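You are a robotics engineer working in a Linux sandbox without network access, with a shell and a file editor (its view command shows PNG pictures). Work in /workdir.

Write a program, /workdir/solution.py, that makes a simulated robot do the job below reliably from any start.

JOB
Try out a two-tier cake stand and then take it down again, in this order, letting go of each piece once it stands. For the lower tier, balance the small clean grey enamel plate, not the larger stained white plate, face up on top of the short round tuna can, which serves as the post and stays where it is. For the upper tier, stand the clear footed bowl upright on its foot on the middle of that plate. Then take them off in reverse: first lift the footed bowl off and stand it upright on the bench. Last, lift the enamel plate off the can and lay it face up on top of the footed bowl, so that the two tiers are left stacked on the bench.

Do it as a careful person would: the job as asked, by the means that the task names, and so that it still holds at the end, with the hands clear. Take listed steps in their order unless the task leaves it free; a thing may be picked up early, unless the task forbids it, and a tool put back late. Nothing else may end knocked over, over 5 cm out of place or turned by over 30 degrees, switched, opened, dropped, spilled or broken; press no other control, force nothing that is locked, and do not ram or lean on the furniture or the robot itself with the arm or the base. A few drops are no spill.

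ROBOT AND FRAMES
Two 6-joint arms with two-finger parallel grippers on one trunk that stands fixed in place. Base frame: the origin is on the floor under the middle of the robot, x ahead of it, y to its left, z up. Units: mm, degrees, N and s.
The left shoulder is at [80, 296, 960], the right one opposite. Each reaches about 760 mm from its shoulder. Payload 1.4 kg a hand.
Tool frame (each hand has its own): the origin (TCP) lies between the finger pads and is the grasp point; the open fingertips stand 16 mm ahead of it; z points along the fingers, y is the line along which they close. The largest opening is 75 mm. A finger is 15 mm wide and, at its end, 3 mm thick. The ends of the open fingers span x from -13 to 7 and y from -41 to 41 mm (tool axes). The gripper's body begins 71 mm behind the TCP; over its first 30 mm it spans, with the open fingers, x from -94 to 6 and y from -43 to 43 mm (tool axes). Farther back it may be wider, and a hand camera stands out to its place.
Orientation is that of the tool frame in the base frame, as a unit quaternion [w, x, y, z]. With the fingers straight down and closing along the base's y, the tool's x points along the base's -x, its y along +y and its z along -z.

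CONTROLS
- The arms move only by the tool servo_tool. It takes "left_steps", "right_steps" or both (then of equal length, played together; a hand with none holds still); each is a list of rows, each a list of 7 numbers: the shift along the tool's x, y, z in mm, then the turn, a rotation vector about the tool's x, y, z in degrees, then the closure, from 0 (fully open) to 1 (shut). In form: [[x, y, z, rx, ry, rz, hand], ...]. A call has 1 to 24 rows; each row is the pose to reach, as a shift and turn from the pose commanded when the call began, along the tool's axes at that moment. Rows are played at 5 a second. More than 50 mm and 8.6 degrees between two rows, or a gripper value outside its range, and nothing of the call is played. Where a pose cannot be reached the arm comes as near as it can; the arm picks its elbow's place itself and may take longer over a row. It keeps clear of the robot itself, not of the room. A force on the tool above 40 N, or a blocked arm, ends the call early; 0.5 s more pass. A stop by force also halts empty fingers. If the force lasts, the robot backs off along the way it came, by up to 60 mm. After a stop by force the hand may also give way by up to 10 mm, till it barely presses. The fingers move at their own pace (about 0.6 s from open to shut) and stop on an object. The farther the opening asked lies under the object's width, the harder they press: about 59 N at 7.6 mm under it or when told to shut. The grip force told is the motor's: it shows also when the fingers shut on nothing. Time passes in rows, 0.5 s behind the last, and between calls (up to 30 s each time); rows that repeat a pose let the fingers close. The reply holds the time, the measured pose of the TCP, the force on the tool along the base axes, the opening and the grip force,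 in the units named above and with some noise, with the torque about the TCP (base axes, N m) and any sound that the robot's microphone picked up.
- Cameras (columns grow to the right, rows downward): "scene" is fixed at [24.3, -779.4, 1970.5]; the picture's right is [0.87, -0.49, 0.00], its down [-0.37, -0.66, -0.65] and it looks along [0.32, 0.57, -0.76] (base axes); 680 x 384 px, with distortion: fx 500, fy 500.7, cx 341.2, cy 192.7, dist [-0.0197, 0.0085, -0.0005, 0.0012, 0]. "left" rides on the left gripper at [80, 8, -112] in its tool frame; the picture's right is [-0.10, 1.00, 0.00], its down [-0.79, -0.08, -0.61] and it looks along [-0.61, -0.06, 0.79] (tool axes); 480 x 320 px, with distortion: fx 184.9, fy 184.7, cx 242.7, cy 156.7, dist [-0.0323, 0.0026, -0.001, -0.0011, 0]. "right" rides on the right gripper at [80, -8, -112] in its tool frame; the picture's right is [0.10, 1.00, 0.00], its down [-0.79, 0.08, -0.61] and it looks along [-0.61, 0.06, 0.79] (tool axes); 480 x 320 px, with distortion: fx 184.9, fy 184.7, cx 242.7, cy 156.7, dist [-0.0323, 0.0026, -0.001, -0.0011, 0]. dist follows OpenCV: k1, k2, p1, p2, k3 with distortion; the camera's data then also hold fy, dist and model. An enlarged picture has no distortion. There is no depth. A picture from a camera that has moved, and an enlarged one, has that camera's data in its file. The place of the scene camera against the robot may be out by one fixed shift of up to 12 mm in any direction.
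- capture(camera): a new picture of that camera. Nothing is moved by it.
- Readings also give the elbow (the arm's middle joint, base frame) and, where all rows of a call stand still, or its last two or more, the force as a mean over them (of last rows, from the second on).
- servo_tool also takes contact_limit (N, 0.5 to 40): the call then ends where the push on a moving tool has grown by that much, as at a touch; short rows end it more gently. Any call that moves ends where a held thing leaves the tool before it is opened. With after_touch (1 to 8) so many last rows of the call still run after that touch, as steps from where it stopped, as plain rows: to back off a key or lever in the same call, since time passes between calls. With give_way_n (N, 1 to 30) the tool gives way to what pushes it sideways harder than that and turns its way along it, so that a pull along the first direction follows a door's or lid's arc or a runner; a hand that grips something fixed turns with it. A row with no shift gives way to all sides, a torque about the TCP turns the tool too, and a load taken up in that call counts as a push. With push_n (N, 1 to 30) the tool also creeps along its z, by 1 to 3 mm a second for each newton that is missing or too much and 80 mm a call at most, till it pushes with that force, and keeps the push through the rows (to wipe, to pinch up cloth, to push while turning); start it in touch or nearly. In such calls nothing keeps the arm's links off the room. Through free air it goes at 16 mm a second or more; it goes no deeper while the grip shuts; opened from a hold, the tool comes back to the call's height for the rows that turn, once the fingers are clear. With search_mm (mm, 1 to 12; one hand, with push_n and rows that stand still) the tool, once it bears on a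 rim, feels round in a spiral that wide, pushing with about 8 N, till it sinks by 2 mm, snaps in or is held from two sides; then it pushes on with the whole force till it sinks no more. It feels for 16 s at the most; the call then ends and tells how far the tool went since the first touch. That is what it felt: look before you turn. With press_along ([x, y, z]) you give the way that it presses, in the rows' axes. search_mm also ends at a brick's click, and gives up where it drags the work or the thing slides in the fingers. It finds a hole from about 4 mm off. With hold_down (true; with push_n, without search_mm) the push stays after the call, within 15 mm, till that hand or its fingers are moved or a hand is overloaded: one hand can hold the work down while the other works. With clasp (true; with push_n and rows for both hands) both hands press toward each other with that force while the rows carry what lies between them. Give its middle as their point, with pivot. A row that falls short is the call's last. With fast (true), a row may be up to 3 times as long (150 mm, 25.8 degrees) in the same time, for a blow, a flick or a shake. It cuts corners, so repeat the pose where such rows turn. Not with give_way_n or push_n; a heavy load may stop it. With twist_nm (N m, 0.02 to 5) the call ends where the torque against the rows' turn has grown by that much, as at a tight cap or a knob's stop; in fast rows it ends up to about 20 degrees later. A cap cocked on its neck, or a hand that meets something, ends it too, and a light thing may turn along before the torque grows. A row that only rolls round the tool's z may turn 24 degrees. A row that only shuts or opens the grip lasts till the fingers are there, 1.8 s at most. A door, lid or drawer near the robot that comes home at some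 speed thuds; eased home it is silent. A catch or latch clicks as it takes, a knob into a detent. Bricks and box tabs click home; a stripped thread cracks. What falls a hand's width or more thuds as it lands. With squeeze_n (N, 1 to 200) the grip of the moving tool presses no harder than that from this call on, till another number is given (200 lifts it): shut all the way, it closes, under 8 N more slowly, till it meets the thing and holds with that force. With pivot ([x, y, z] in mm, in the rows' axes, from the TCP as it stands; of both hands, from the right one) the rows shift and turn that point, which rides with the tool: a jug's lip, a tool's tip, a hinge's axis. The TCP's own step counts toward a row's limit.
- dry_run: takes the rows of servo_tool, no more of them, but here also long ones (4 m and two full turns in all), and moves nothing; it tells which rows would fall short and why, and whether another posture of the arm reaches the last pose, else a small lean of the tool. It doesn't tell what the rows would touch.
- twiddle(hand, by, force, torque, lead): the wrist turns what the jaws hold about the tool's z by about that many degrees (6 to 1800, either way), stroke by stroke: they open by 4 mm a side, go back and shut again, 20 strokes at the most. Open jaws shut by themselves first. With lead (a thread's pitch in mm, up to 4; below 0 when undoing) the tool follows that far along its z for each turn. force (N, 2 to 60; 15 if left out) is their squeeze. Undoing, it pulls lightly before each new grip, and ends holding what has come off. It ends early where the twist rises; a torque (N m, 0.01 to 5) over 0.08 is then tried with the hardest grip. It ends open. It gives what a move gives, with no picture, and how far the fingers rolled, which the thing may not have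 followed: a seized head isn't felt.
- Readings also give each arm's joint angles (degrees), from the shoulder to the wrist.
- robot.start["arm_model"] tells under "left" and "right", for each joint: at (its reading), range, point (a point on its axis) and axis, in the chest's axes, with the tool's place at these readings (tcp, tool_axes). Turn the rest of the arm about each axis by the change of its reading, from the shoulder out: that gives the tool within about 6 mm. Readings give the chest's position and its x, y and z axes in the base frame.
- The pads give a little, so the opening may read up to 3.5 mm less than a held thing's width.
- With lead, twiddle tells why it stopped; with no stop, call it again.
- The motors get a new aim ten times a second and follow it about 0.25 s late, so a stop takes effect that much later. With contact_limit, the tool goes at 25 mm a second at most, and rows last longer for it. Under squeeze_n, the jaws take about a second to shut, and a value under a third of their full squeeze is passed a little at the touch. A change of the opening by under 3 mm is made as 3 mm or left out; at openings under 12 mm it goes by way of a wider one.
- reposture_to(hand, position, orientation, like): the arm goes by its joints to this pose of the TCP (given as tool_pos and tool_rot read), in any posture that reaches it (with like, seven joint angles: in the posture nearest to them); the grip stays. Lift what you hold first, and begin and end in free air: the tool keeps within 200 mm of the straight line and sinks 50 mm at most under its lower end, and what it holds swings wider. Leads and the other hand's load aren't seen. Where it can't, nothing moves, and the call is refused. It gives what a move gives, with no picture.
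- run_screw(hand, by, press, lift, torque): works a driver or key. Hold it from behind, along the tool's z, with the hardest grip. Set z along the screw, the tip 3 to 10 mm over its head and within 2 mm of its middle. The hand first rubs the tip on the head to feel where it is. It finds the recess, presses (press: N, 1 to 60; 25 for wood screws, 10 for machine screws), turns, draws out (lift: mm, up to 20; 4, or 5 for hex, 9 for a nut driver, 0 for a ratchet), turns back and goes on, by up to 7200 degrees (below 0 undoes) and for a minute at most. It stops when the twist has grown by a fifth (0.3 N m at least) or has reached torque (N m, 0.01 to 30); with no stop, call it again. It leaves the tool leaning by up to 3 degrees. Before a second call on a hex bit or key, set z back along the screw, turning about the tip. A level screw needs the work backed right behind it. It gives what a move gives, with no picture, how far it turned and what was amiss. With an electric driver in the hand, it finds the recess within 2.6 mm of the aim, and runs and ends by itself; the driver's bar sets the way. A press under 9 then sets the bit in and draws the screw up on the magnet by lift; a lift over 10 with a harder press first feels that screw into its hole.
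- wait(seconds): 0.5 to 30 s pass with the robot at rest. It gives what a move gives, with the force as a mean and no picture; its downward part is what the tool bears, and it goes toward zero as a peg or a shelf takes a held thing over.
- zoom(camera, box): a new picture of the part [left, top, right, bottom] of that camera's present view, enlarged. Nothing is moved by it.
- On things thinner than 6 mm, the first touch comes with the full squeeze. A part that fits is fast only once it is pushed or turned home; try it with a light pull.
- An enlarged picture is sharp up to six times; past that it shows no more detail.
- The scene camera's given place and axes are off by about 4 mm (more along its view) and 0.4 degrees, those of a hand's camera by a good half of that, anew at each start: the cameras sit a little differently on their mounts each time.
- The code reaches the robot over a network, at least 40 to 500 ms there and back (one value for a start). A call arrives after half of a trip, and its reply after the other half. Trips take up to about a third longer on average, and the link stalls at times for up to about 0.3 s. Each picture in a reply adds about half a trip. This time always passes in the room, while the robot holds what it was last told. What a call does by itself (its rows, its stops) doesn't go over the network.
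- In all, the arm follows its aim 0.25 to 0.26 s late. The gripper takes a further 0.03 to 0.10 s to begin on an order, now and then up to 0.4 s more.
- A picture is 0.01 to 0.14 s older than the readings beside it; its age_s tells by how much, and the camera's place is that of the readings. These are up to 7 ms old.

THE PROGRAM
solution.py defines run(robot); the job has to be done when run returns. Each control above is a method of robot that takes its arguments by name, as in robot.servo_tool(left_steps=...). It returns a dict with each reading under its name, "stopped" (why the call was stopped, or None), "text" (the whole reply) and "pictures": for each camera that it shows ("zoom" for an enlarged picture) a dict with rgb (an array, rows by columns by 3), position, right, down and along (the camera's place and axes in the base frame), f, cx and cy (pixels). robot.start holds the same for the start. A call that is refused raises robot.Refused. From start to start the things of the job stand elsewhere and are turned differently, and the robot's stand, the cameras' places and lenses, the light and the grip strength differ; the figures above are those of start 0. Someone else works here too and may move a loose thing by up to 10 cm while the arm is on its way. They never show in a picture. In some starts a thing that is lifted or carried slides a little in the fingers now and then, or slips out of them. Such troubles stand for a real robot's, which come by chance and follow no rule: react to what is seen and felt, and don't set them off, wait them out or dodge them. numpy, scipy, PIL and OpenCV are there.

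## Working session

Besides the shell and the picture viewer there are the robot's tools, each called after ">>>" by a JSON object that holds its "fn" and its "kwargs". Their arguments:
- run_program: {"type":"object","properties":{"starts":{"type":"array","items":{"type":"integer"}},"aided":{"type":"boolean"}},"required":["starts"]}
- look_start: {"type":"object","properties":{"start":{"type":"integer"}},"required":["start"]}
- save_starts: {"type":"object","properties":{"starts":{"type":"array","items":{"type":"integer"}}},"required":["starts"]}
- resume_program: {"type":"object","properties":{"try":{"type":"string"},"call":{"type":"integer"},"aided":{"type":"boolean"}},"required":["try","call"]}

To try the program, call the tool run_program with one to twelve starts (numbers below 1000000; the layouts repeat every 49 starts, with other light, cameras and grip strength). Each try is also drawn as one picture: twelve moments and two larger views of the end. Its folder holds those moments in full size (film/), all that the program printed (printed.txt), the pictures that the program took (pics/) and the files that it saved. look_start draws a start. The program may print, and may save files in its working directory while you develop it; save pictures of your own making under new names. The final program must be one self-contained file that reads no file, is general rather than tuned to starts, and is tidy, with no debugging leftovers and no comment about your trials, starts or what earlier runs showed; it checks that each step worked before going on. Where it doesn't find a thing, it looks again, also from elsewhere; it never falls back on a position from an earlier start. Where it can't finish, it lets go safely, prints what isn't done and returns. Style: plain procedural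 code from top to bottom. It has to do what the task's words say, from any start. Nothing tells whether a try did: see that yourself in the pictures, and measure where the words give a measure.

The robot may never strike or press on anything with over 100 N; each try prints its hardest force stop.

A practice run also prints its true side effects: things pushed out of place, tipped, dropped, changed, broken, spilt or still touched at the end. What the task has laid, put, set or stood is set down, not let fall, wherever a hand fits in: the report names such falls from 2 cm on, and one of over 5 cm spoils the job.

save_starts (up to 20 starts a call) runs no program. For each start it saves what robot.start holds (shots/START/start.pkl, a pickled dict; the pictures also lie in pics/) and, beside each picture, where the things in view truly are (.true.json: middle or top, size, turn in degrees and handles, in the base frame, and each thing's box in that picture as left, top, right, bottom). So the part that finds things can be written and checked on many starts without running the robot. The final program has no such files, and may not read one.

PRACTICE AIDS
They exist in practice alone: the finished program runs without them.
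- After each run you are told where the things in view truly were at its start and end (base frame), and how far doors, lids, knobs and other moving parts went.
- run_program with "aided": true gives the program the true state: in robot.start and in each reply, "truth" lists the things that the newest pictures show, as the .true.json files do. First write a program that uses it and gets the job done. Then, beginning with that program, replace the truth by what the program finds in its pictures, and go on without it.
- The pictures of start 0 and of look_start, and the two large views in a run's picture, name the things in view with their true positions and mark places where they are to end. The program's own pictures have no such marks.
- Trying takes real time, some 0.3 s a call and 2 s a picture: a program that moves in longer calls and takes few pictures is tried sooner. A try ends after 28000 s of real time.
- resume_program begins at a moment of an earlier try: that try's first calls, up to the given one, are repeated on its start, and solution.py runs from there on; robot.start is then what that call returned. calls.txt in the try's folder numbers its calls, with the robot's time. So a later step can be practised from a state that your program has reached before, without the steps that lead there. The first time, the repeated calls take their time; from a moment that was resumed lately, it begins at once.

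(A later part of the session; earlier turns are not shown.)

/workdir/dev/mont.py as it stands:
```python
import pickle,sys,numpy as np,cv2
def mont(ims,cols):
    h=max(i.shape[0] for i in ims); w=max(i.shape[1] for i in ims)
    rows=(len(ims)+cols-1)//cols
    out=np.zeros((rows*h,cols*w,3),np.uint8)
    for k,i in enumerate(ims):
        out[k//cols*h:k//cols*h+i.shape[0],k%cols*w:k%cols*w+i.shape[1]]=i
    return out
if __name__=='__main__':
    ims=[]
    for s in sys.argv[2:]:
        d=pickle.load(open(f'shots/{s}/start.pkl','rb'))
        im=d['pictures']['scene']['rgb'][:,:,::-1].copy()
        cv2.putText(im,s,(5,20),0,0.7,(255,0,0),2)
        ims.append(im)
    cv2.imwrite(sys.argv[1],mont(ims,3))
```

View /workdir/view/m0.png

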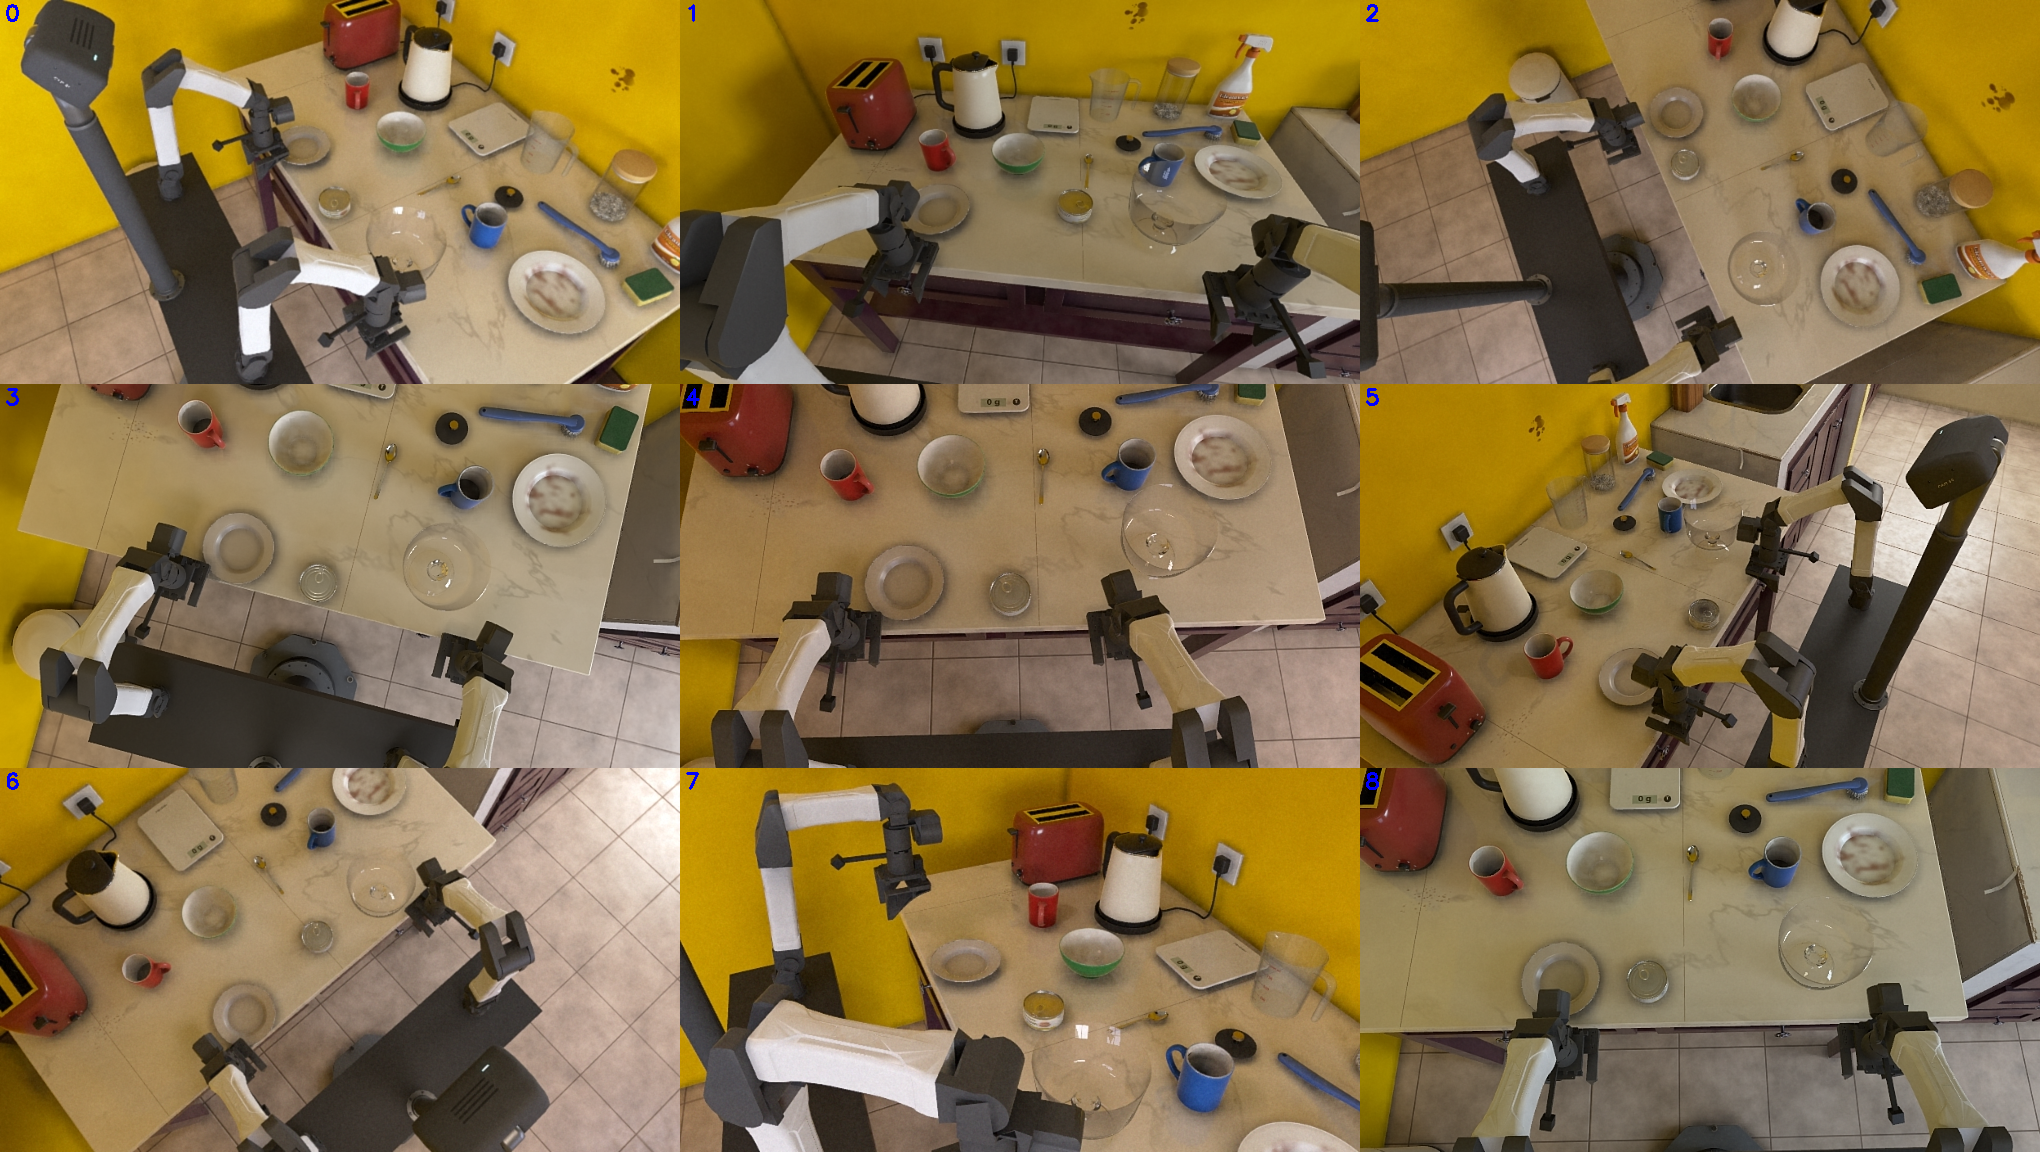

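View /workdir/view/m1.png

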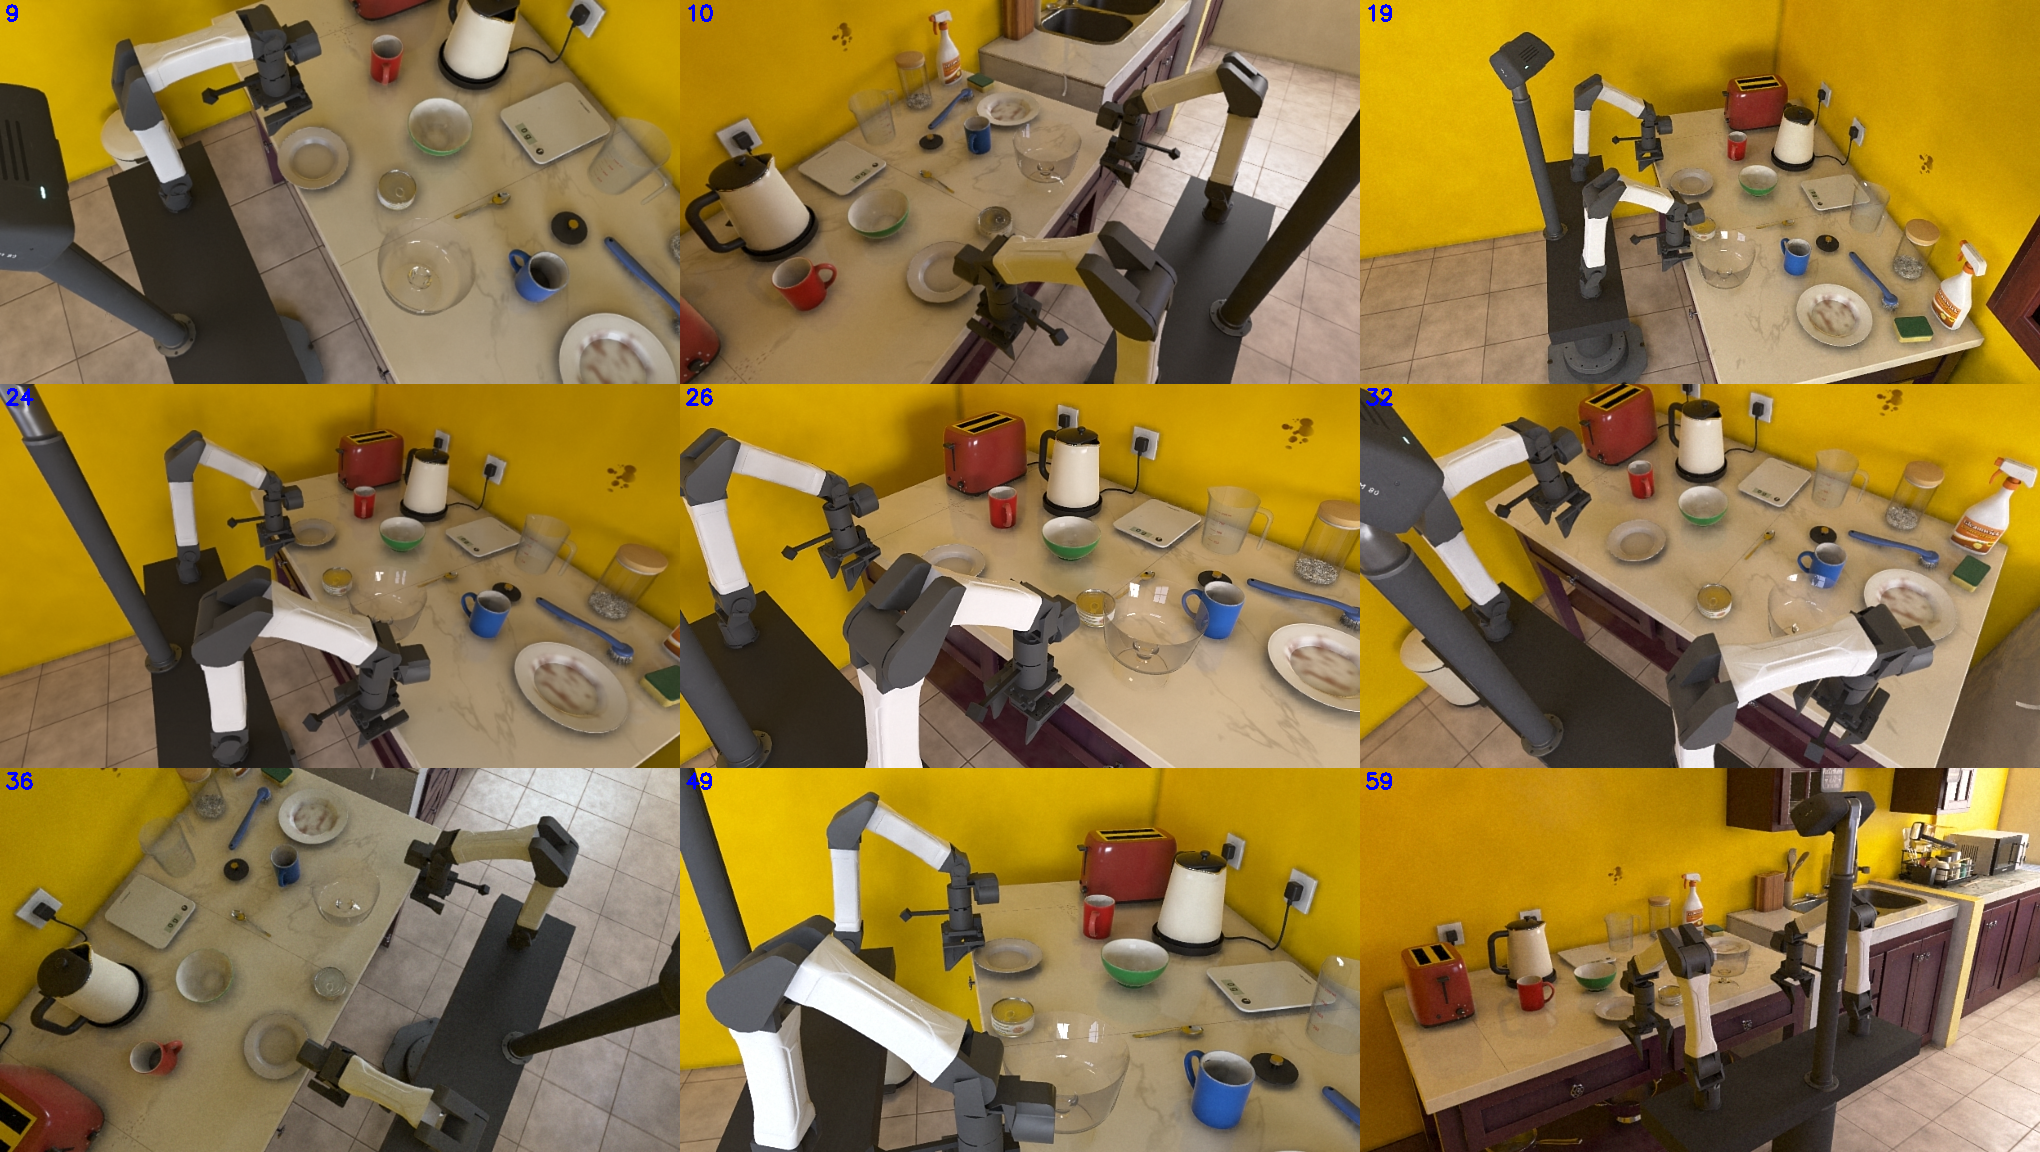

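```bash
cd /workdir; cat > solution.py <<'E'
import numpy as np, pickle
def run(robot):
    s=robot.start
    print(s.keys())
    print(s['truth'])
    T=s['truth']
    th=T['things'] if isinstance(T,dict) and 'things' in T else T
    if isinstance(th,dict): th=th['scene']; th=th['things'] if isinstance(th,dict) else th
    import json
    p=s['pictures']['scene']
    for t in th:
        if t['name'] in('enamel plate','can of tuna','footed trifle bowl'):
            c=np.array(t['centre'])-p['position']
            z=c@p['along']; u=p['cx']+p['f']*(c@p['right'])/z; v=p['cy']+p['f']*(c@p['down'])/z
            h=p['f']*t['size'][0]*0.75/z
            r=robot.zoom(camera='scene',box=[int(u-h),int(v-h),int(u+h),int(v+h)])
            print(r['text']); print({k:(v if k!='rgb' else v.shape) for k,v in r['pictures']['zoom'].items()})
E
```

```text
(no output)
```

>>> {"fn": "run_program", "kwargs": {"starts": [49,3], "aided": true}}

```text
start 49: the program crashed; ended at 1 s after 3 calls; force stops 0; side effects: none; picture: runs/005_start49/film.png
truly, at the start (base frame, mm): enamel plate middle [454.0, 226.0, 913.0], turned -85.0 degrees; can of tuna middle [429.0, -18.0, 919.0], turned -30.0 degrees; footed trifle bowl middle [465.0, -284.0, 978.0], turned -39.0 degrees; tiled bench top [760.0, 20.0, 900.0], turned -90.0 degrees; towel drawer middle [586.0, 345.0, 746.0], slid to 0.0 (shut 0.0, open 380.0); cutlery drawer middle [586.0, -305.0, 746.0], slid to 0.1 (shut 0.0, open 380.0); mug middle [700.0, 320.0, 947.0], turned -120.0 degrees; mug middle [710.0, -280.0, 947.0], turned 110.0 degrees
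truly, at the end (base frame, mm): enamel plate middle [454.0, 226.0, 913.0], turned -85.0 degrees; can of tuna middle [429.0, -18.0, 919.0], turned -30.0 degrees; footed trifle bowl middle [465.0, -284.0, 978.0], turned -39.0 degrees; tiled bench top [760.0, 20.0, 900.0], turned -90.0 degrees; towel drawer middle [586.0, 345.0, 746.0], slid to 0.0 (shut 0.0, open 380.0); cutlery drawer middle [586.0, -305.0, 746.0], slid to 0.1 (shut 0.0, open 380.0); mug middle [700.0, 320.0, 947.0], turned -120.0 degrees; mug middle [710.0, -280.0, 947.0], turned 110.0 degrees
truly, parts that move: towel drawer slides from 0 (shut) to 380 (open) mm: 0 at the start, 0 to 0 on the way, 0 at the end; cutlery drawer slides from 0 (shut) to 380 (open) mm: 0.1 at the start, 0.1 to 0.1 on the way, 0.1 at the end
ion', 'chest axes', 'truth', 'pictures', 'arm_model'])
[{'name': 'enamel plate', 'centre': [454.0, 226.0, 913.0], 'size': [166.0, 166.0, 26.0], 'yaw': -85.0, 'tilt': 0, 'foot_top_z': [900.0, 926.0]}, {'name': 'can of tuna', 'centre': [429.0, -18.0, 919.0], 'size': [85.0, 85.0, 38.0], 'yaw': -30.0, 'tilt': 0, 'foot_top_z': [900.0, 938.0]}, {'name': 'footed trifle bowl', 'centre': [465.0, -284.0, 978.0], 'size': [179.0, 175.0, 157.0], 'yaw': -39.0, 'tilt': 0, 'foot_top_z': [900.0, 1057.0]}, {'name': 'tiled bench', 'top': [760.0, 20.0, 900.0], 'size': [1360.0, 740.0], 'yaw': -90.0}, {'name': 'towel drawer', 'centre': [586.0, 345.0, 746.0], 'handles': [[365.0, 345.0, 774.0]], 'moves': 'slides', 'axis': [-1.0, 0.0, 0.0], 'now': 0.0, 'shut_open': [0.0, 380.0]}, {'name': 'cutlery drawer', 'centre': [586.0, -305.0, 746.0], 'handles': [[365.0, -305.0, 774.0]], 'moves': 'slides', 'axis': [-1.0, 0.0, 0.0], 'now': 0.1, 'shut_open': [0.0, 380.0]}, {'name': 'mug', 'centre': [700.0, 320.0, 947.0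], 'size': [116.0, 78.0, 95.0], 'yaw': -120.0, 'tilt': 0, 'foot_top_z': [900.0, 995.0], 'handles': [[673.0, 274.0, 955.0]]}, {'name': 'mug', 'centre': [710.0, -280.0, 947.0], 'size': [116.0, 78.0, 95.0], 'yaw': 110.0, 'tilt': 0, 'foot_top_z': [900.0, 995.0], 'handles': [[692.0, -230.0, 955.0]]}]
3.74 times; it has an f, cx and cy of its own
{'position': array([ 320.9, -799.8, 1520.5]), 'right': array([ 0.9872, -0.1595,  0.    ]), 'down': array([-0.0808, -0.4999, -0.8623]), 'along': array([ 0.1375,  0.8513, -0.5064]), 'f': 1862.9, 'cx': 391.4, 'cy': 193.2, 'age_s': 0.064, 'rgb': (385, 680, 3)}
5.92 times; it has an f, cx and cy of its own
{'position': array([ 320.9, -799.8, 1520.5]), 'right': array([ 0.9872, -0.1595,  0.    ]), 'down': array([-0.0808, -0.4999, -0.8623]), 'along': array([ 0.1375,  0.8513, -0.5064]), 'f': 2949.1, 'cx': 397.6, 'cy': -161.5, 'age_s': 0.106, 'rgb': (385, 680, 3)}
Traceback (most recent call last):
  File "solution.py", line 16, in run
    r=robot.zoom(camera='scene',box=[int(u-h),int(v-h),int(u+h),int(v+h)])
Refused: 418 is not a number from 0 to 384

start 3: the program ran to its end; ended at 0 s after 3 calls; force stops 0; side effects: none; picture: runs/005_start3/film.png
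truly, at the start (base frame, mm): enamel plate middle [458.0, 186.0, 913.0], turned -16.0 degrees; can of tuna middle [424.0, -14.0, 919.0], turned 90.0 degrees; footed trifle bowl middle [515.0, -265.0, 978.0], turned -106.0 degrees; tiled bench top [760.0, 20.0, 900.0], turned -90.0 degrees; towel drawer middle [586.0, 345.0, 746.0], slid to 0.0 (shut 0.0, open 380.0); cutlery drawer middle [586.0, -305.0, 746.0], slid to 0.1 (shut 0.0, open 380.0); mug middle [700.0, 320.0, 947.0], turned -120.0 degrees; mug middle [710.0, -280.0, 947.0], turned 110.0 degrees
truly, at the end (base frame, mm): enamel plate middle [458.0, 186.0, 913.0], turned -16.0 degrees; can of tuna middle [424.0, -14.0, 919.0], turned 90.0 degrees; footed trifle bowl middle [515.0, -265.0, 978.0], turned -106.0 degrees; tiled bench top [760.0, 20.0, 900.0], turned -90.0 degrees; towel drawer middle [586.0, 345.0, 746.0], slid to 0.0 (shut 0.0, open 380.0); cutlery drawer middle [586.0, -305.0, 746.0], slid to 0.1 (shut 0.0, open 380.0); mug middle [700.0, 320.0, 947.0], turned -120.0 degrees; mug middle [710.0, -280.0, 947.0], turned 110.0 degrees
truly, parts that move: towel drawer slides from 0 (shut) to 380 (open) mm: 0 at the start, 0 to 0 on the way, 0 at the end; cutlery drawer slides from 0 (shut) to 380 (open) mm: 0.1 at the start, 0.1 to 0.1 on the way, 0.1 at the end
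, 'text', 'time', 'left_tool_pos', 'left_tool_rot', 'left_force', 'left_moment', 'left_width', 'left_grip_force', 'left_joint angles', 'left_elbow', 'right_tool_pos', 'right_tool_rot', 'right_force', 'right_moment', 'right_width', 'right_grip_force', 'right_joint angles', 'right_elbow', 'chest position', 'chest axes', 'truth', 'pictures', 'arm_model'])
[{'name': 'enamel plate', 'centre': [458.0, 186.0, 913.0], 'size': [166.0, 166.0, 26.0], 'yaw': -16.0, 'tilt': 0, 'foot_top_z': [900.0, 926.0]}, {'name': 'can of tuna', 'centre': [424.0, -14.0, 919.0], 'size': [85.0, 85.0, 38.0], 'yaw': 90.0, 'tilt': 0, 'foot_top_z': [900.0, 938.0]}, {'name': 'footed trifle bowl', 'centre': [515.0, -265.0, 978.0], 'size': [179.0, 175.0, 157.0], 'yaw': -106.0, 'tilt': 0, 'foot_top_z': [900.0, 1057.0]}, {'name': 'tiled bench', 'top': [760.0, 20.0, 900.0], 'size': [1360.0, 740.0], 'yaw': -90.0}, {'name': 'towel drawer', 'centre': [586.0, 345.0, 746.0], 'handles': [[365.0, 345.0, 774.0]], 'moves': 'slides', 'axis': [-1.0, 0.0, 0.0], 'now': 0.0, 'shut_open': [0.0, 380.0]}, {'name': 'cutlery drawer', 'centre': [586.0, -305.0, 746.0], 'handles': [[365.0, -305.0, 774.0]], 'moves': 'slides', 'axis': [-1.0, 0.0, 0.0], 'now': 0.1, 'shut_open': [0.0, 380.0]}, {'name': 'mug', 'centre': [700.0, 320.0, 947.0], 'size': [116.0, 78.0, 95.0], 'yaw': -120.0, 'tilt': 0, 'foot_top_z': [900.0, 995.0], 'handles': [[673.0, 274.0, 955.0]]}, {'name': 'mug', 'centre': [710.0, -280.0, 947.0], 'size': [116.0, 78.0, 95.0], 'yaw': 110.0, 'tilt': 0, 'foot_top_z': [900.0, 995.0], 'handles': [[692.0, -230.0, 955.0]]}]
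3.59 times; it has an f, cx and cy of its own
{'position': array([ 385.1,  -73.4, 1974. ]), 'right': array([ 0.2485, -0.9686,  0.    ]), 'down': array([-0.9667, -0.248 , -0.0636]), 'along': array([ 0.0616,  0.0158, -0.998 ]), 'f': 1647.6, 'cx': 702.8, 'cy': 297.4, 'age_s': 0.056, 'rgb': (385, 680, 3)}
7.00 times; it has an f, cx and cy of its own
{'position': array([ 385.1,  -73.4, 1974. ]), 'right': array([ 0.2485, -0.9686,  0.    ]), 'down': array([-0.9667, -0.248 , -0.0636]), 'along': array([ 0.0616,  0.0158, -0.998 ]), 'f': 3211.7, 'cx': 488.5, 'cy': 151.9, 'age_s': 0.109, 'rgb': (385, 680, 3)}
3.13 times; it has an f, cx and cy of its own
{'position': array([ 385.1,  -73.4, 1974. ]), 'right': array([ 0.2485, -0.9686,  0.    ]), 'down': array([-0.9667, -0.248 , -0.0636]), 'along': array([ 0.0616,  0.0158, -0.998 ]), 'f': 1435.8, 'cx': 28.8, 'cy': 214.8, 'age_s': 0.095, 'rgb': (385, 680, 3)}
```

```bash
cd /workdir; ls runs/005_start49 runs/005_start49/pics runs/005_start3/pics; cat runs/005_start3/calls.txt; python - <<'E'
import cv2,glob,sys
sys.path.insert(0,'dev')
from mont import mont
fs=sorted(glob.glob('runs/005_start49/pics/*zoom*.png'))+sorted(glob.glob('runs/005_start3/pics/*zoom*.png'))
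print(fs)
cv2.imwrite('view/z.png',mont([cv2.imread(f) for f in fs],2))
E
```

```text
runs/005_start3/pics:
000_left.json
000_left.png
000_right.json
000_right.png
000_scene.json
000_scene.png
001_zoom.json
001_zoom.png
002_zoom.json
002_zoom.png
003_zoom.json
003_zoom.png

runs/005_start49:
calls.txt
film
film.png
pics
printed.txt
solution.py

runs/005_start49/pics:
000_left.json
000_left.png
000_right.json
000_right.png
000_scene.json
000_scene.png
001_zoom.json
001_zoom.png
002_zoom.json
002_zoom.png
1 0.1 s zoom
2 0.2 s zoom
3 0.3 s zoom
['runs/005_start49/pics/001_zoom.png', 'runs/005_start49/pics/002_zoom.png', 'runs/005_start3/pics/001_zoom.png', 'runs/005_start3/pics/002_zoom.png', 'runs/005_start3/pics/003_zoom.png']
```

View /workdir/view/z.png

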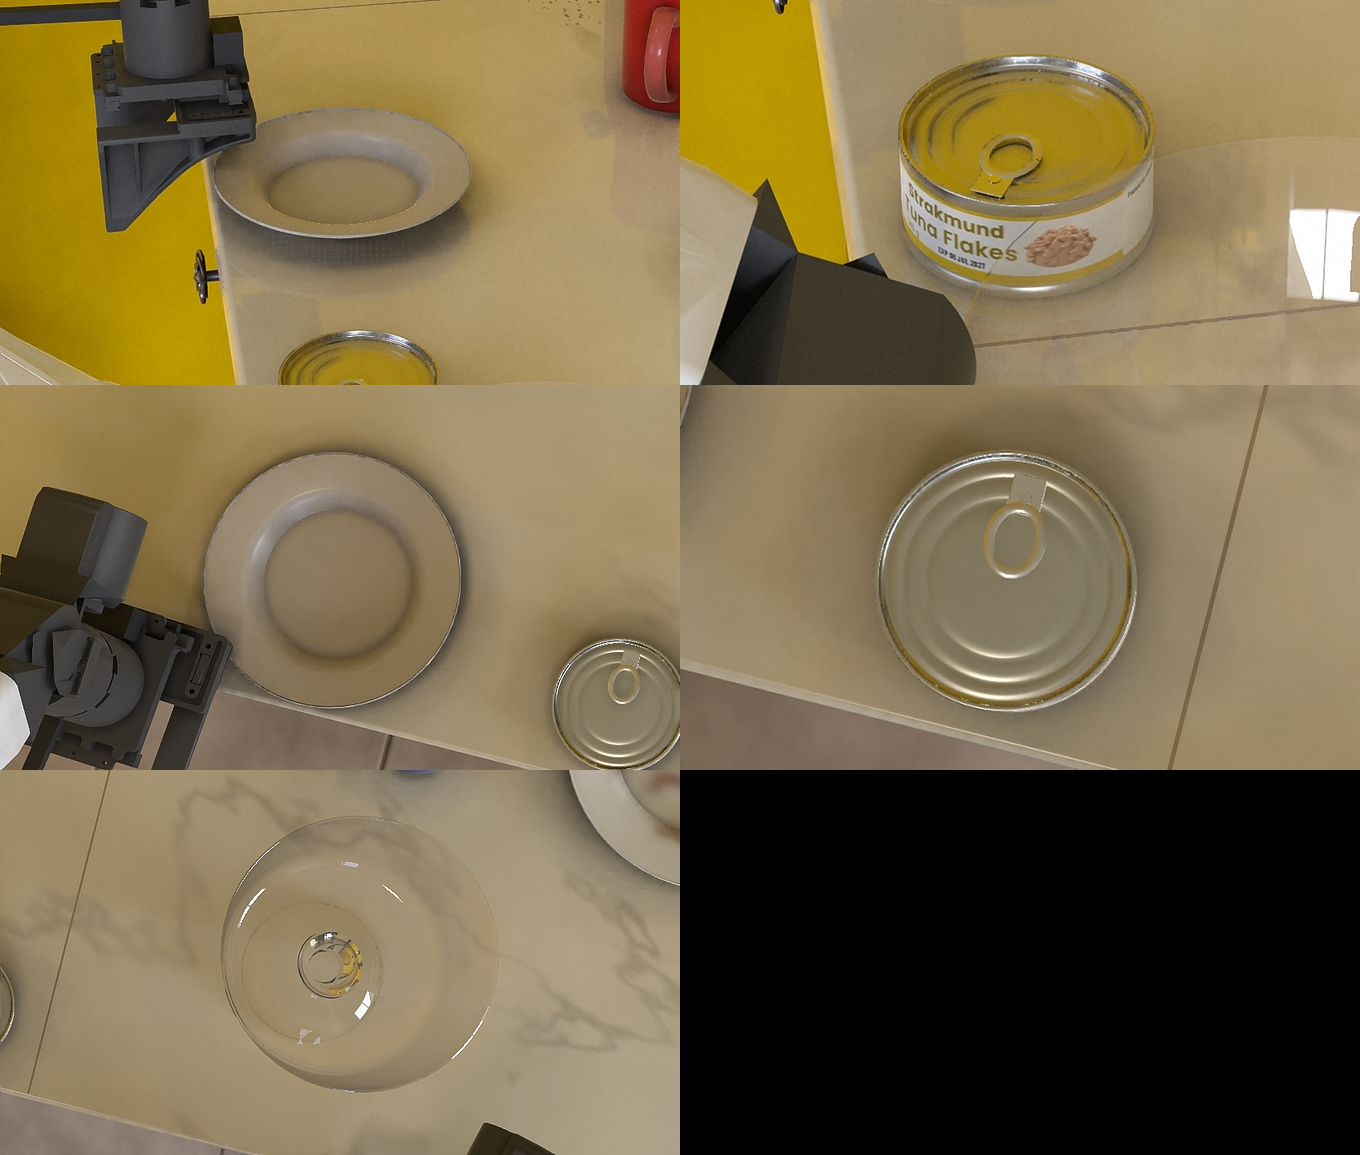

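```bash
cd /workdir; cat > dev/kin.py <<'E'
import numpy as np, pickle
from scipy.spatial.transform import Rotation as Rot
def rv(v): return Rot.from_rotvec(np.asarray(v,float)).as_matrix()
def rotvec(R): return Rot.from_matrix(R).as_rotvec()
def quat(q): return Rot.from_quat([q[1],q[2],q[3],q[0]]).as_matrix()
J=[0,1,3,4,5,6]
def arm(start,h):
    m=start['arm_model'][h]; c=np.array(start['chest position'])
    ax=np.array(m['axis'])[J]; ax/=np.linalg.norm(ax,axis=1)[:,None]
    K=np.array([[[0,-a[2],a[1]],[a[2],0,-a[0]],[-a[1],a[0],0]] for a in ax])
    u,_,vt=np.linalg.svd(np.array(m['tool_axes']).T)
    return dict(q0=np.array(m['at'])[J],lim=np.array(m['range'])[J],pt=np.array(m['point'])[J]+c,ax=ax,K=K,K2=K@K,tcp=np.array(m['tcp'])+c,R=u@vt)
def fk(A,q):
    R=np.eye(3);t=np.zeros(3);P=[];X=[]
    d=np.radians(q-A['q0'])
    for i in range(6):
        P.append(R@A['pt'][i]+t);X.append(R@A['ax'][i])
        R=R@(np.eye(3)+np.sin(d[i])*A['K'][i]+(1-np.cos(d[i]))*A['K2'][i])
        t=P[-1]-R@A['pt'][i]
    return R@A['tcp']+t,R@A['R'],np.array(P),np.array(X)
def ik(A,p,R,q,n=60):
    q=np.array(q,float)
    for _ in range(n):
        p1,R1,P,X=fk(A,q)
        e=np.r_[p-p1,200*rotvec(R@R1.T)]
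        if np.abs(e).max()<0.05: break
        Jm=np.vstack([np.cross(X,p1-P).T,200*X.T])
        dq=np.linalg.solve(Jm.T@Jm+25*np.eye(6),Jm.T@e)
        dq*=min(1,0.4/np.abs(dq).max())
        q=np.clip(q+np.degrees(dq),A['lim'][:,0],A['lim'][:,1])
    return q,np.linalg.norm(e)
def frame(z,y):
    z=np.array(z,float);z/=np.linalg.norm(z);y=np.array(y,float);y=y-z*(y@z);y/=np.linalg.norm(y)
    return np.c_[np.cross(y,z),y,z]
def pitched(az,phi):
    a,p=np.radians([az,phi])
    return frame([np.cos(a)*np.sin(p),np.sin(a)*np.sin(p),-np.cos(p)],[-np.sin(a),np.cos(a),0])
if __name__=='__main__':
    s=pickle.load(open('shots/0/start.pkl','rb'))
    np.set_printoptions(precision=1,suppress=True)
    for h in('left','right'):
        A=arm(s,h)
        p,R,P,X=fk(A,np.array([0,0,90,0,90,0.]));print(p,R,P,X,sep='\n')
    A=arm(s,'left')
    for pl in([454,226],[382,226],[532,366],[484,90],[429,-18],[624,-240]):
      for sg in(1,-1):
        print(pl,sg)
        for az in range(-120,121,20):
            a=np.radians(az);t=np.radians(22)
            d=np.array([np.cos(a),np.sin(a),0])
            R=frame(d*np.cos(t)-[0,0,np.sin(t)],[0,0,sg])
            p=np.r_[pl,922]-d*75
            b=min((ik(A,p,R,q0) for q0 in([0,20,120,0,90,90],[0,20,120,0,90,-90])),key=lambda x:x[1])
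            if b[1]<1: print('   ',az,b[0],fk(A,b[0])[2][3])
E
python dev/kin.py
```

```text
[ 565.4  300.  1239.8]
[[-0.  0.  1.]
 [-0.  1. -0.]
 [-1. -0. -0.]]
[[  60.1  300.   918.8]
 [  80.1  300.   959.7]
 [  80.1  299.9 1223.7]
 [ 325.   300.  1283.7]
 [ 399.1  299.9 1323.2]
 [ 434.3  300.  1283.8]]
[[ 0.  0. -1.]
 [ 0.  1.  0.]
 [ 0.  1. -0.]
 [ 0.  1. -0.]
 [-0.  0.  1.]
 [-1.  0.  0.]]
[ 565.4 -300.1 1239.8]
[[ 0.  0.  1.]
 [ 0.  1. -0.]
 [-1.  0.  0.]]
[[  60.1 -300.   918.8]
 [  80.1 -300.   959.7]
 [  80.2 -300.  1223.7]
 [ 325.1 -300.  1283.7]
 [ 399.1 -300.  1323.2]
 [ 434.4 -300.  1283.7]]
[[ 0.  0.  1.]
 [ 0.  1.  0.]
 [ 0.  1.  0.]
 [ 0.  1. -0.]
 [ 0. -0. -1.]
 [ 1. -0.  0.]]
[454, 226] 1
    -40 [ -11.8  -10.6  164.8  -31.1   43.2 -115.4] [ 189.4  326.9 1024.7]
    -20 [ 12.7 -16.  172.8 -44.6  83.3 -92.7] [ 156.6  278.1 1012.2]
    0 [ 35.6  -6.7 164.8 -41.6 122.7 -75. ] [ 170.9  220.6 1017.2]
    20 [ 45.    6.7 144.8 -17.7 147.2 -51.2] [ 215.8  144.1 1035.4]
    40 [ 46.   25.3 112.5  32.3 157.6 -10.7] [ 297.8   54.2 1057.2]
    60 [ 42.8  51.8  69.   88.  154.7  31.3] [ 403.7  -18.7 1049.2]
[454, 226] -1
    -80 [-21.9  50.   72.   84.9  24.8 -29.2] [ 488.6  471.8 1050.4]
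    -60 [-24.8  23.8 114.9  28.5  22.6  13.7] [ 362.7  439.6 1056.6]
    -40 [-23.5   5.7 146.4 -20.   33.9  53.1] [ 256.3  385.1 1033.9]
    -20 [-13.3  -7.6 165.7 -42.3  59.4  76.2] [ 188.8  330.4 1016.5]
    0 [ 10.3 -16.2 172.8 -44.3  99.6  93.9] [ 157.4  282.3 1012.4]
    20 [ 34.2  -9.8 163.7 -29.3 138.7 117.4] [ 173.1  223.2 1026.3]
[382, 226] 1
    0 [ 51.8 -26.2 172.9 -23.6 136.8 -64.5] [ 114.5  230.8 1024.8]
    20 [ 57.9  -1.8 149.1   5.3 155.  -29.8] [ 163.5  135.2 1050. ]
    40 [ 55.6  22.6 116.8  54.1 157.3  14.7] [ 244.5   30.7 1056.3]
[382, 226] -1
    -80 [-26.1  38.2  94.4  81.8  27.  -37.6] [ 423.1  477.8 1045.4]
    -60 [-30.8  15.4 126.5  40.1  22.   -2.2] [ 307.8  447.8 1058.3]
    -40 [-31.5  -8.6 157.3  -6.9  28.4  41.8] [ 195.7  383.1 1042.5]
[532, 366] 1
    -20 [ -23.1    5.9  151.2  -38.1   50.7 -109.3] [ 241.9  377.6 1020.1]
    0 [ -5.2   3.7 156.9 -48.5  85.2 -91.9] [ 234.4  315.8 1012.1]
    20 [ 11.2   9.2 148.7 -42.7 118.7 -77.2] [ 266.   259.3 1015.9]
    40 [ 19.5  19.5 129.3 -20.2 143.  -57.5] [ 330.1  204.3 1030.4]
    60 [ 21.3  36.3  95.6  27.7 156.4 -22.1] [ 431.4  155.  1053.7]
[532, 366] -1
    -60 [-35.9  63.1  45.9  85.3  22.7 -15.5] [ 470.3  597.2 1056.1]
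    -40 [-37.3  31.8 104.2  15.3  25.3  31.1] [ 356.4  525.5 1049.3]
    -20 [-34.4  17.1 134.1 -26.4  41.1  62.4] [ 281.4  451.3 1026.5]
    0 [-24.4   7.6 151.4 -45.1  67.5  80.4] [ 241.1  382.  1014.3]
    20 [ -6.9   3.5 156.9 -47.9 102.2  95. ] [ 233.6  320.8 1012.6]
    40 [ 10.1   7.2 148.2 -33.3 135.3 114.1] [ 266.4  263.4 1023.7]
[484, 90] 1
    -60 [   7.     7.2  147.6  -31.    42.3 -116.4] [ 270.2  274.  1025.5]
    -40 [ 23.6   2.8 157.5 -47.5  74.9 -96.3] [ 217.6  231.  1013. ]
    -20 [ 41.8   6.4 153.1 -45.9 110.1 -81.5] [ 202.9  172.3 1013.8]
    0 [ 52.5  15.6 136.6 -28.6 137.4 -64. ] [ 217.3   95.  1025.2]
    20 [ 55.9  29.8 108.1  11.  154.  -33.9] [ 262.2    2.  1047.6]
    40 [ 54.7  58.4  54.7  78.4 157.5  12.4] [ 345.2 -103.  1056.9]
[484, 90] -1
    -80 [-3.1 37.7 92.7 33.1 23.  17.8] [ 466.5  322.2 1055.3]
    -60 [ -1.7  20.  127.9 -17.4  35.2  55.1] [ 351.1  308.8 1032.3]
    -40 [  6.    9.3 148.3 -41.6  58.7  75.8] [ 270.5  278.  1016.7]
    -20 [ 22.    3.2 157.5 -48.7  91.8  90.7] [ 220.   235.5 1012. ]
    0 [ 40.4   4.8 152.9 -39.7 127.  107.7] [ 205.   176.5 1019. ]
[429, -18] 1
    -60 [  33.2    6.   153.1  -44.8   65.3 -100.7] [ 219.8  195.5 1014.8]
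    -40 [ 51.1   7.3 152.6 -47.4 100.3 -85.8] [ 182.1  148.9 1012.4]
    -20 [ 63.8  14.9 139.3 -35.  129.9 -70.3] [ 170.    77.  1020.4]
    0 [ 68.9  27.  114.7  -3.5 149.9 -45.9] [ 182.1  -16.  1039.5]
    20 [ 68.9  50.4  69.5  57.5 158.   -2.9] [ 227.4 -134.5 1058.3]
[429, -18] -1
    -100 [12.5 47.8 74.2 51.9 22.1  6.6] [ 504.4  201.8 1058. ]
    -80 [ 12.8  25.9 117.1  -6.8  31.3  48.3] [ 382.5  226.7 1037.7]
    -60 [ 18.4  14.2 140.7 -36.5  52.   71.6] [ 290.6  223.1 1019.4]
    -40 [ 31.7   6.9 153.1 -47.8  82.3  86.9] [ 223.4  199.1 1012.2]
    -20 [ 49.6   6.2 152.6 -43.9 117.3 102. ] [ 185.2  152.9 1015.4]
[624, -240] 1
    -80 [  33.8   68.2   43.9    8.2   48.  -111.3] [ 487.7   13.7 1021.6]
    -60 [ 41.5  58.   65.9 -10.7  72.9 -97.2] [ 420.2  -18.4 1013.3]
    -40 [ 49.8  60.4  61.3  -9.4  99.1 -86.3] [ 375.9  -74.  1012.3]
[624, -240] -1
    -60 [33.2 68.9 44.   1.5 65.3 79.3] [ 491.1   17.5 1014.8]
    -40 [ 40.7  58.2  65.7 -11.9  90.7  90.3] [ 424.7  -14.1 1012. ]
    -20 [ 49.1  59.9  61.7  -6.7 116.8 101.8] [ 379.7  -69.4 1015.3]
```

```bash
cd /workdir; sed -n '1,/^if __name__/p' dev/kin.py | grep -v '^if __name__' > dev/lib0.py; cat >> dev/lib0.py <<'E'
class S: pass
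LOG=[]
def upd(r,tag=''):
    for k,v in r.items():
        if k.startswith(('left_','right_')) or k in('time','truth'): S.r[k]=v
    LOG.append((tag,{k:v for k,v in r.items() if k!='pictures'},{c:{a:b for a,b in p.items() if a!='rgb'} for c,p in r.get('pictures',{}).items()}))
    return r
def init(robot):
    S.robot=robot;S.r={};upd(robot.start)
    if 'arm_model' in robot.start: S.A={h:arm(robot.start,h) for h in('left','right')}
    else: S.A={h:arm(pickle.load(open('/workdir/shots/0/start.pkl','rb')),h) for h in('left','right')}
    S.g={h:1-S.r[h+'_width']/75 if S.r[h+'_grip_force']<5 else 1 for h in S.A}
    S.T={t['name']:t for t in robot.start.get('truth',[])}
    np.set_printoptions(precision=1,suppress=True,linewidth=200)
def pose(h): return np.array(S.r[h+'_tool_pos']),quat(S.r[h+'_tool_rot'])
def joints(h): return np.array(S.r[h+'_joint angles'])[J]
def play(h,poses,ref=None,g=None,**kw):
    p0,R0=ref or pose(h)
    if g is not None: S.g[h]=g
    rows=[[*map(float,R0.T@(p-p0)),*map(float,np.degrees(rotvec(R0.T@R))),float(np.clip(S.g[h],0,1))] for p,R in poses]
    r=upd(S.robot.servo_tool(**{h+'_steps':rows},**kw),h)
    if r['stopped']: print('STOP',r['stopped'])
    return r
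def line(h,p,R=None,step=30,ang=6,hold=1,**kw):
    p0,R0=pose(h);p=np.array(p,float)
    if R is None:R=R0
    w=rotvec(R0.T@R);n=int(np.clip(max(np.linalg.norm(p-p0)/step,np.degrees(np.linalg.norm(w))/ang)+1,1,24-hold))
    return play(h,[(p0+(p-p0)*min(1,i/n),R0@rv(w*min(1,i/n))) for i in range(1,n+1+hold)],**kw)
def solve(h,p,R):
    A=S.A[h];q0=joints(h)
    c=[ik(A,p,R,q) for q in(q0,[0,20,120,0,90,90],[0,20,120,0,90,-90],[0,20,120,0,90,0])]
    q,e=min(c,key=lambda x:(round(x[1]),np.abs(x[0]-q0).sum()))
    if e>1: print('IK fail',e,p)
    return q
def jmove(h,q,**kw):
    A=S.A[h];q0=joints(h)
    for n in range(1,80):
        ps=[fk(A,q0+(q-q0)*i/n)[:2] for i in range(n+1)]
        if all(np.linalg.norm(a[0]-b[0])<45 and np.degrees(np.linalg.norm(rotvec(a[1].T@b[1])))<8 for a,b in zip(ps,ps[1:])):break
    for i in range(0,n,23):
        seg=ps[i+1:i+24]
        r=play(h,seg+seg[-1:],ref=ps[i],**kw)
    return r
def goto(h,p,R,**kw): return jmove(h,solve(h,np.array(p,float),R),**kw)
def show(h,tag=''):
    p,R=pose(h);print(tag,h,'t',S.r['time'],'p',p,'F',S.r[h+'_force'],'M',S.r[h+'_moment'],'w',S.r[h+'_width'],'g',S.r[h+'_grip_force'],'q',joints(h))
def proj(pic,P):
    c=np.asarray(P,float)-pic['position'];z=c@pic['along']
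    return np.stack([pic['cx']+pic['f']*(c@pic['right'])/z,pic['cy']+pic['f']*(c@pic['down'])/z],-1),z
def campose(h):
    p,R=pose(h);s=1 if h=='left' else -1
    return dict(position=p+R@[80,8*s,-112],right=R@[-.1*s,.995,0],down=R@[-.79,-.08*s,-.61],along=R@[-.61,-.06*s,.79],f=184.9,cx=242.7,cy=156.7)
def zoomat(cam,P,size):
    pic=S.robot.start['pictures']['scene'] if cam=='scene' else campose(cam)
    if cam=='scene' and 'scene' not in S.robot.start['pictures']: pic=S.scene
    W,H=(680,384) if cam=='scene' else (480,320)
    (u,v),z=proj(pic,P);hh=min(pic['f']*size/2/z,H/2-1);hw=min(hh*W/H,W/2-1)
    u=np.clip(u,hw,W-hw);v=np.clip(v,hh,H-hh)
    return upd(S.robot.zoom(camera=cam,box=[int(u-hw),int(v-hh),int(u+hw),int(v+hh)]),'zoom '+cam)
def lookpose(h,cam,az,phi):
    R=pitched(az,phi);return np.array(cam)-R@[80,8 if h=='left' else -8,-112],R
def truth(n):
    for t in S.r.get('truth',[]):
        if t['name']==n:S.T[n]=t
    return S.T[n]
def dump(): pickle.dump(LOG,open('log.pkl','wb'))
PL,CAN,BW='enamel plate','can of tuna','footed trifle bowl'
E
cat > dev/e1.py <<'E'
def run(robot):
    init(robot)
    P,C,B=[np.array(truth(n)['centre']) for n in(PL,CAN,BW)]
    for h in('left','right'):
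        p,R=pose(h); r=line(h,[270,p[1],1100]); print(r['text']); print(r['pictures'].keys()); show(h)
        print('fk err',fk(S.A[h],joints(h))[0]-pose(h)[0])
    h='right'
    goto(h,*lookpose(h,[250,-20,1100],45,65));show(h)
    for z in(935,905):
        line(h,*lookpose(h,[250,-20,z],45,65));show(h)
        print('fk err',fk(S.A[h],joints(h))[0]-pose(h)[0])
        upd(robot.capture(camera=h))
        zoomat(h,P,150)
    line(h,*lookpose(h,[250,-20,1100],45,65));show(h)
    goto(h,[280,-450,1100],pitched(-20,0))
    h='left'
    goto(h,*lookpose(h,[250,20,1100],-50,55));show(h)
    for z in(1100,1057,970):
        line(h,*lookpose(h,[230,-20,z],-60,50));show(h)
        upd(robot.capture(camera=h))
        zoomat(h,B,220)
    dump()
E
cat dev/lib0.py dev/e1.py > solution.py
```

```text
(no output)
```

>>> {"fn": "run_program", "kwargs": {"starts": [0], "aided": true}}

```text
start 0: the program ran to its end; ended at 26 s after 21 calls; force stops 0; side effects: trifle bowl was dragged, not carried; picture: runs/006_start0/film.png
truly, at the start (base frame, mm): enamel plate middle [454.0, 226.0, 913.0], turned -85.0 degrees; can of tuna middle [429.0, -18.0, 919.0], turned -30.0 degrees; footed trifle bowl middle [465.0, -284.0, 978.0], turned -39.0 degrees; tiled bench top [760.0, 20.0, 900.0], turned -90.0 degrees; cutlery drawer middle [586.0, -305.0, 746.0], slid to 0.1 (shut 0.0, open 380.0); towel drawer middle [586.0, 345.0, 746.0], slid to 0.0 (shut 0.0, open 380.0); mug middle [700.0, 320.0, 947.0], turned -120.0 degrees; mug middle [710.0, -280.0, 947.0], turned 110.0 degrees; cereal bowl middle [720.0, 100.0, 934.0], turned -90.0 degrees
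truly, at the end (base frame, mm): enamel plate middle [454.0, 226.0, 913.0], turned -85.0 degrees; can of tuna middle [429.0, -18.0, 919.0], turned -30.0 degrees; footed trifle bowl middle [524.0, -200.0, 978.0], turned -95.0 degrees; tiled bench top [760.0, 20.0, 900.0], turned -90.0 degrees; cutlery drawer middle [586.0, -305.0, 746.0], slid to 0.1 (shut 0.0, open 380.0); breakfast plate middle [750.0, -510.0, 912.0], turned -90.0 degrees
truly, parts that move: cutlery drawer slides from 0 (shut) to 380 (open) mm: 0.1 at the start, 0.1 to 0.1 on the way, 0.1 at the end; towel drawer slides from 0 (shut) to 380 (open) mm: 0 at the start, 0 to 0 on the way, 0 at the end
turn about the tool's z of: [100.0, -70.0]
chest position: [0.1, -0.0, 959.7]
chest axes: [[1.0, 0.0, 0.0], [0.0, 1.0, 0.0], [0.0, 0.0, 1.0]]
dict_keys([])
 left t 1.8 p [ 279.2  244.  1031.4] F [-0.4, 1.4, -3.1] M [-0.05, -0.08, -0.09] w 75.0 g 0.0 q [11.8  0.9 92.1 87.7 89.7 11.8]
fk err [ 0.   0.1 -0.4]
time: 3.6
left_tool_pos: [279.4, 244.0, 1031.5]
left_tool_rot: [-0.005, 0.001, 1.0, -0.002]
left_force: [1.6, 1.2, -2.2]
left_moment: [-0.01, -0.05, -0.05]
left_width: 75.0
left_grip_force: 0.1
left_joint angles: [11.8, 0.8, 0.0, 92.0, 87.6, 89.7, 11.7]
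left_elbow: [82.9, 295.1, 1224.0]
right_tool_pos: [275.1, -376.1, 1031.5]
right_tool_rot: [-0.005, 0.0, 1.0, -0.001]
right_force: [-0.9, 1.2, -3.4]
right_moment: [-0.01, -0.05, -0.04]
right_width: 75.0
right_grip_force: 0.1
right_joint angles: [-16.2, 1.0, 0.0, 91.9, 87.6, 90.2, -16.2]
right_elbow: [84.0, -306.9, 1224.1]
right hand out of reach, approached as far as the arm can: row 6 (row 6: joint 4 at its end (1 is at the shoulder); short by 13.0 mm and 0.0 degrees)
right joints allow a turn about the tool's z of: [110.0, -70.0]
chest position: [0.1, -0.0, 959.7]
chest axes: [[1.0, 0.0, 0.0], [0.0, 1.0, 0.0], [0.0, 0.0, 1.0]]
dict_keys([])
 right t 3.6 p [ 275.1 -376.1 1031.5] F [-0.9, 1.2, -3.4] M [-0.01, -0.05, -0.04] w 75.0 g 0.1 q [-16.2   1.   91.9  87.6  90.2 -16.2]
fk err [ 0.4  0.1 -0.2]
 right t 7.5 p [ 335.8   76.9 1124.2] F [-2.7, -5.3, -3.7] M [-0.06, 0.03, 0.05] w 75.0 g 0.0 q [ 57.3   0.7  93.1  22.2 101.2   4.4]
 right t 9.5 p [343.9  90.1 969.4] F [-0.1, -0.4, 1.6] M [-0.08, -0.02, 0.03] w 75.0 g 0.1 q [ 57.4   8.2 122.6 -16.8 101.4   5.2]
fk err [0.2 0.1 0.3]
 right t 11.0 p [340.6  80.6 928.9] F [-0.5, -0.5, 1.8] M [-0.12, -0.01, -0.02] w 75.0 g 0.1 q [ 56.9  11.3 128.3 -24.1 100.7   5.2]
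fk err [0.1 0.3 0. ]
 right t 13.6 p [ 342.3   79.5 1116.3] F [-0.8, 0.4, -1.7] M [0.04, -0.03, 0.04] w 75.0 g 0.0 q [ 56.6   1.8  93.6  20.8 100.5   5. ]
IK fail 153.0148722234181 [ 280. -450. 1100.]
 left t 20.5 p [ 328.2  -87.5 1106.3] F [-2.1, 3.7, -2.3] M [0.03, 0.09, -0.01] w 75.0 g 0.1 q [57.   7.8 82.4 35.2 95.9  3.9]
 left t 21.9 p [ 294.6 -143.1 1091.1] F [-2.2, 4.8, -3.4] M [-0.03, -0.02, 0.04] w 75.0 g 0.0 q [63.  16.9 72.4 39.4 93.1  1.7]
 left t 23.5 p [ 291.5 -142.8 1045.7] F [1.7, -2.7, 2.0] M [0.07, 0.04, 0.0] w 75.0 g 0.0 q [62.9 16.8 81.6 32.7 92.2  1.7]
 left t 25.2 p [ 290.1 -143.8  966.7] F [0.3, -0.5, 1.5] M [0.07, 0.03, 0.0] w 75.0 g 0.0 q [ 63.2  16.6 101.3  10.9  92.3   1.9]
```

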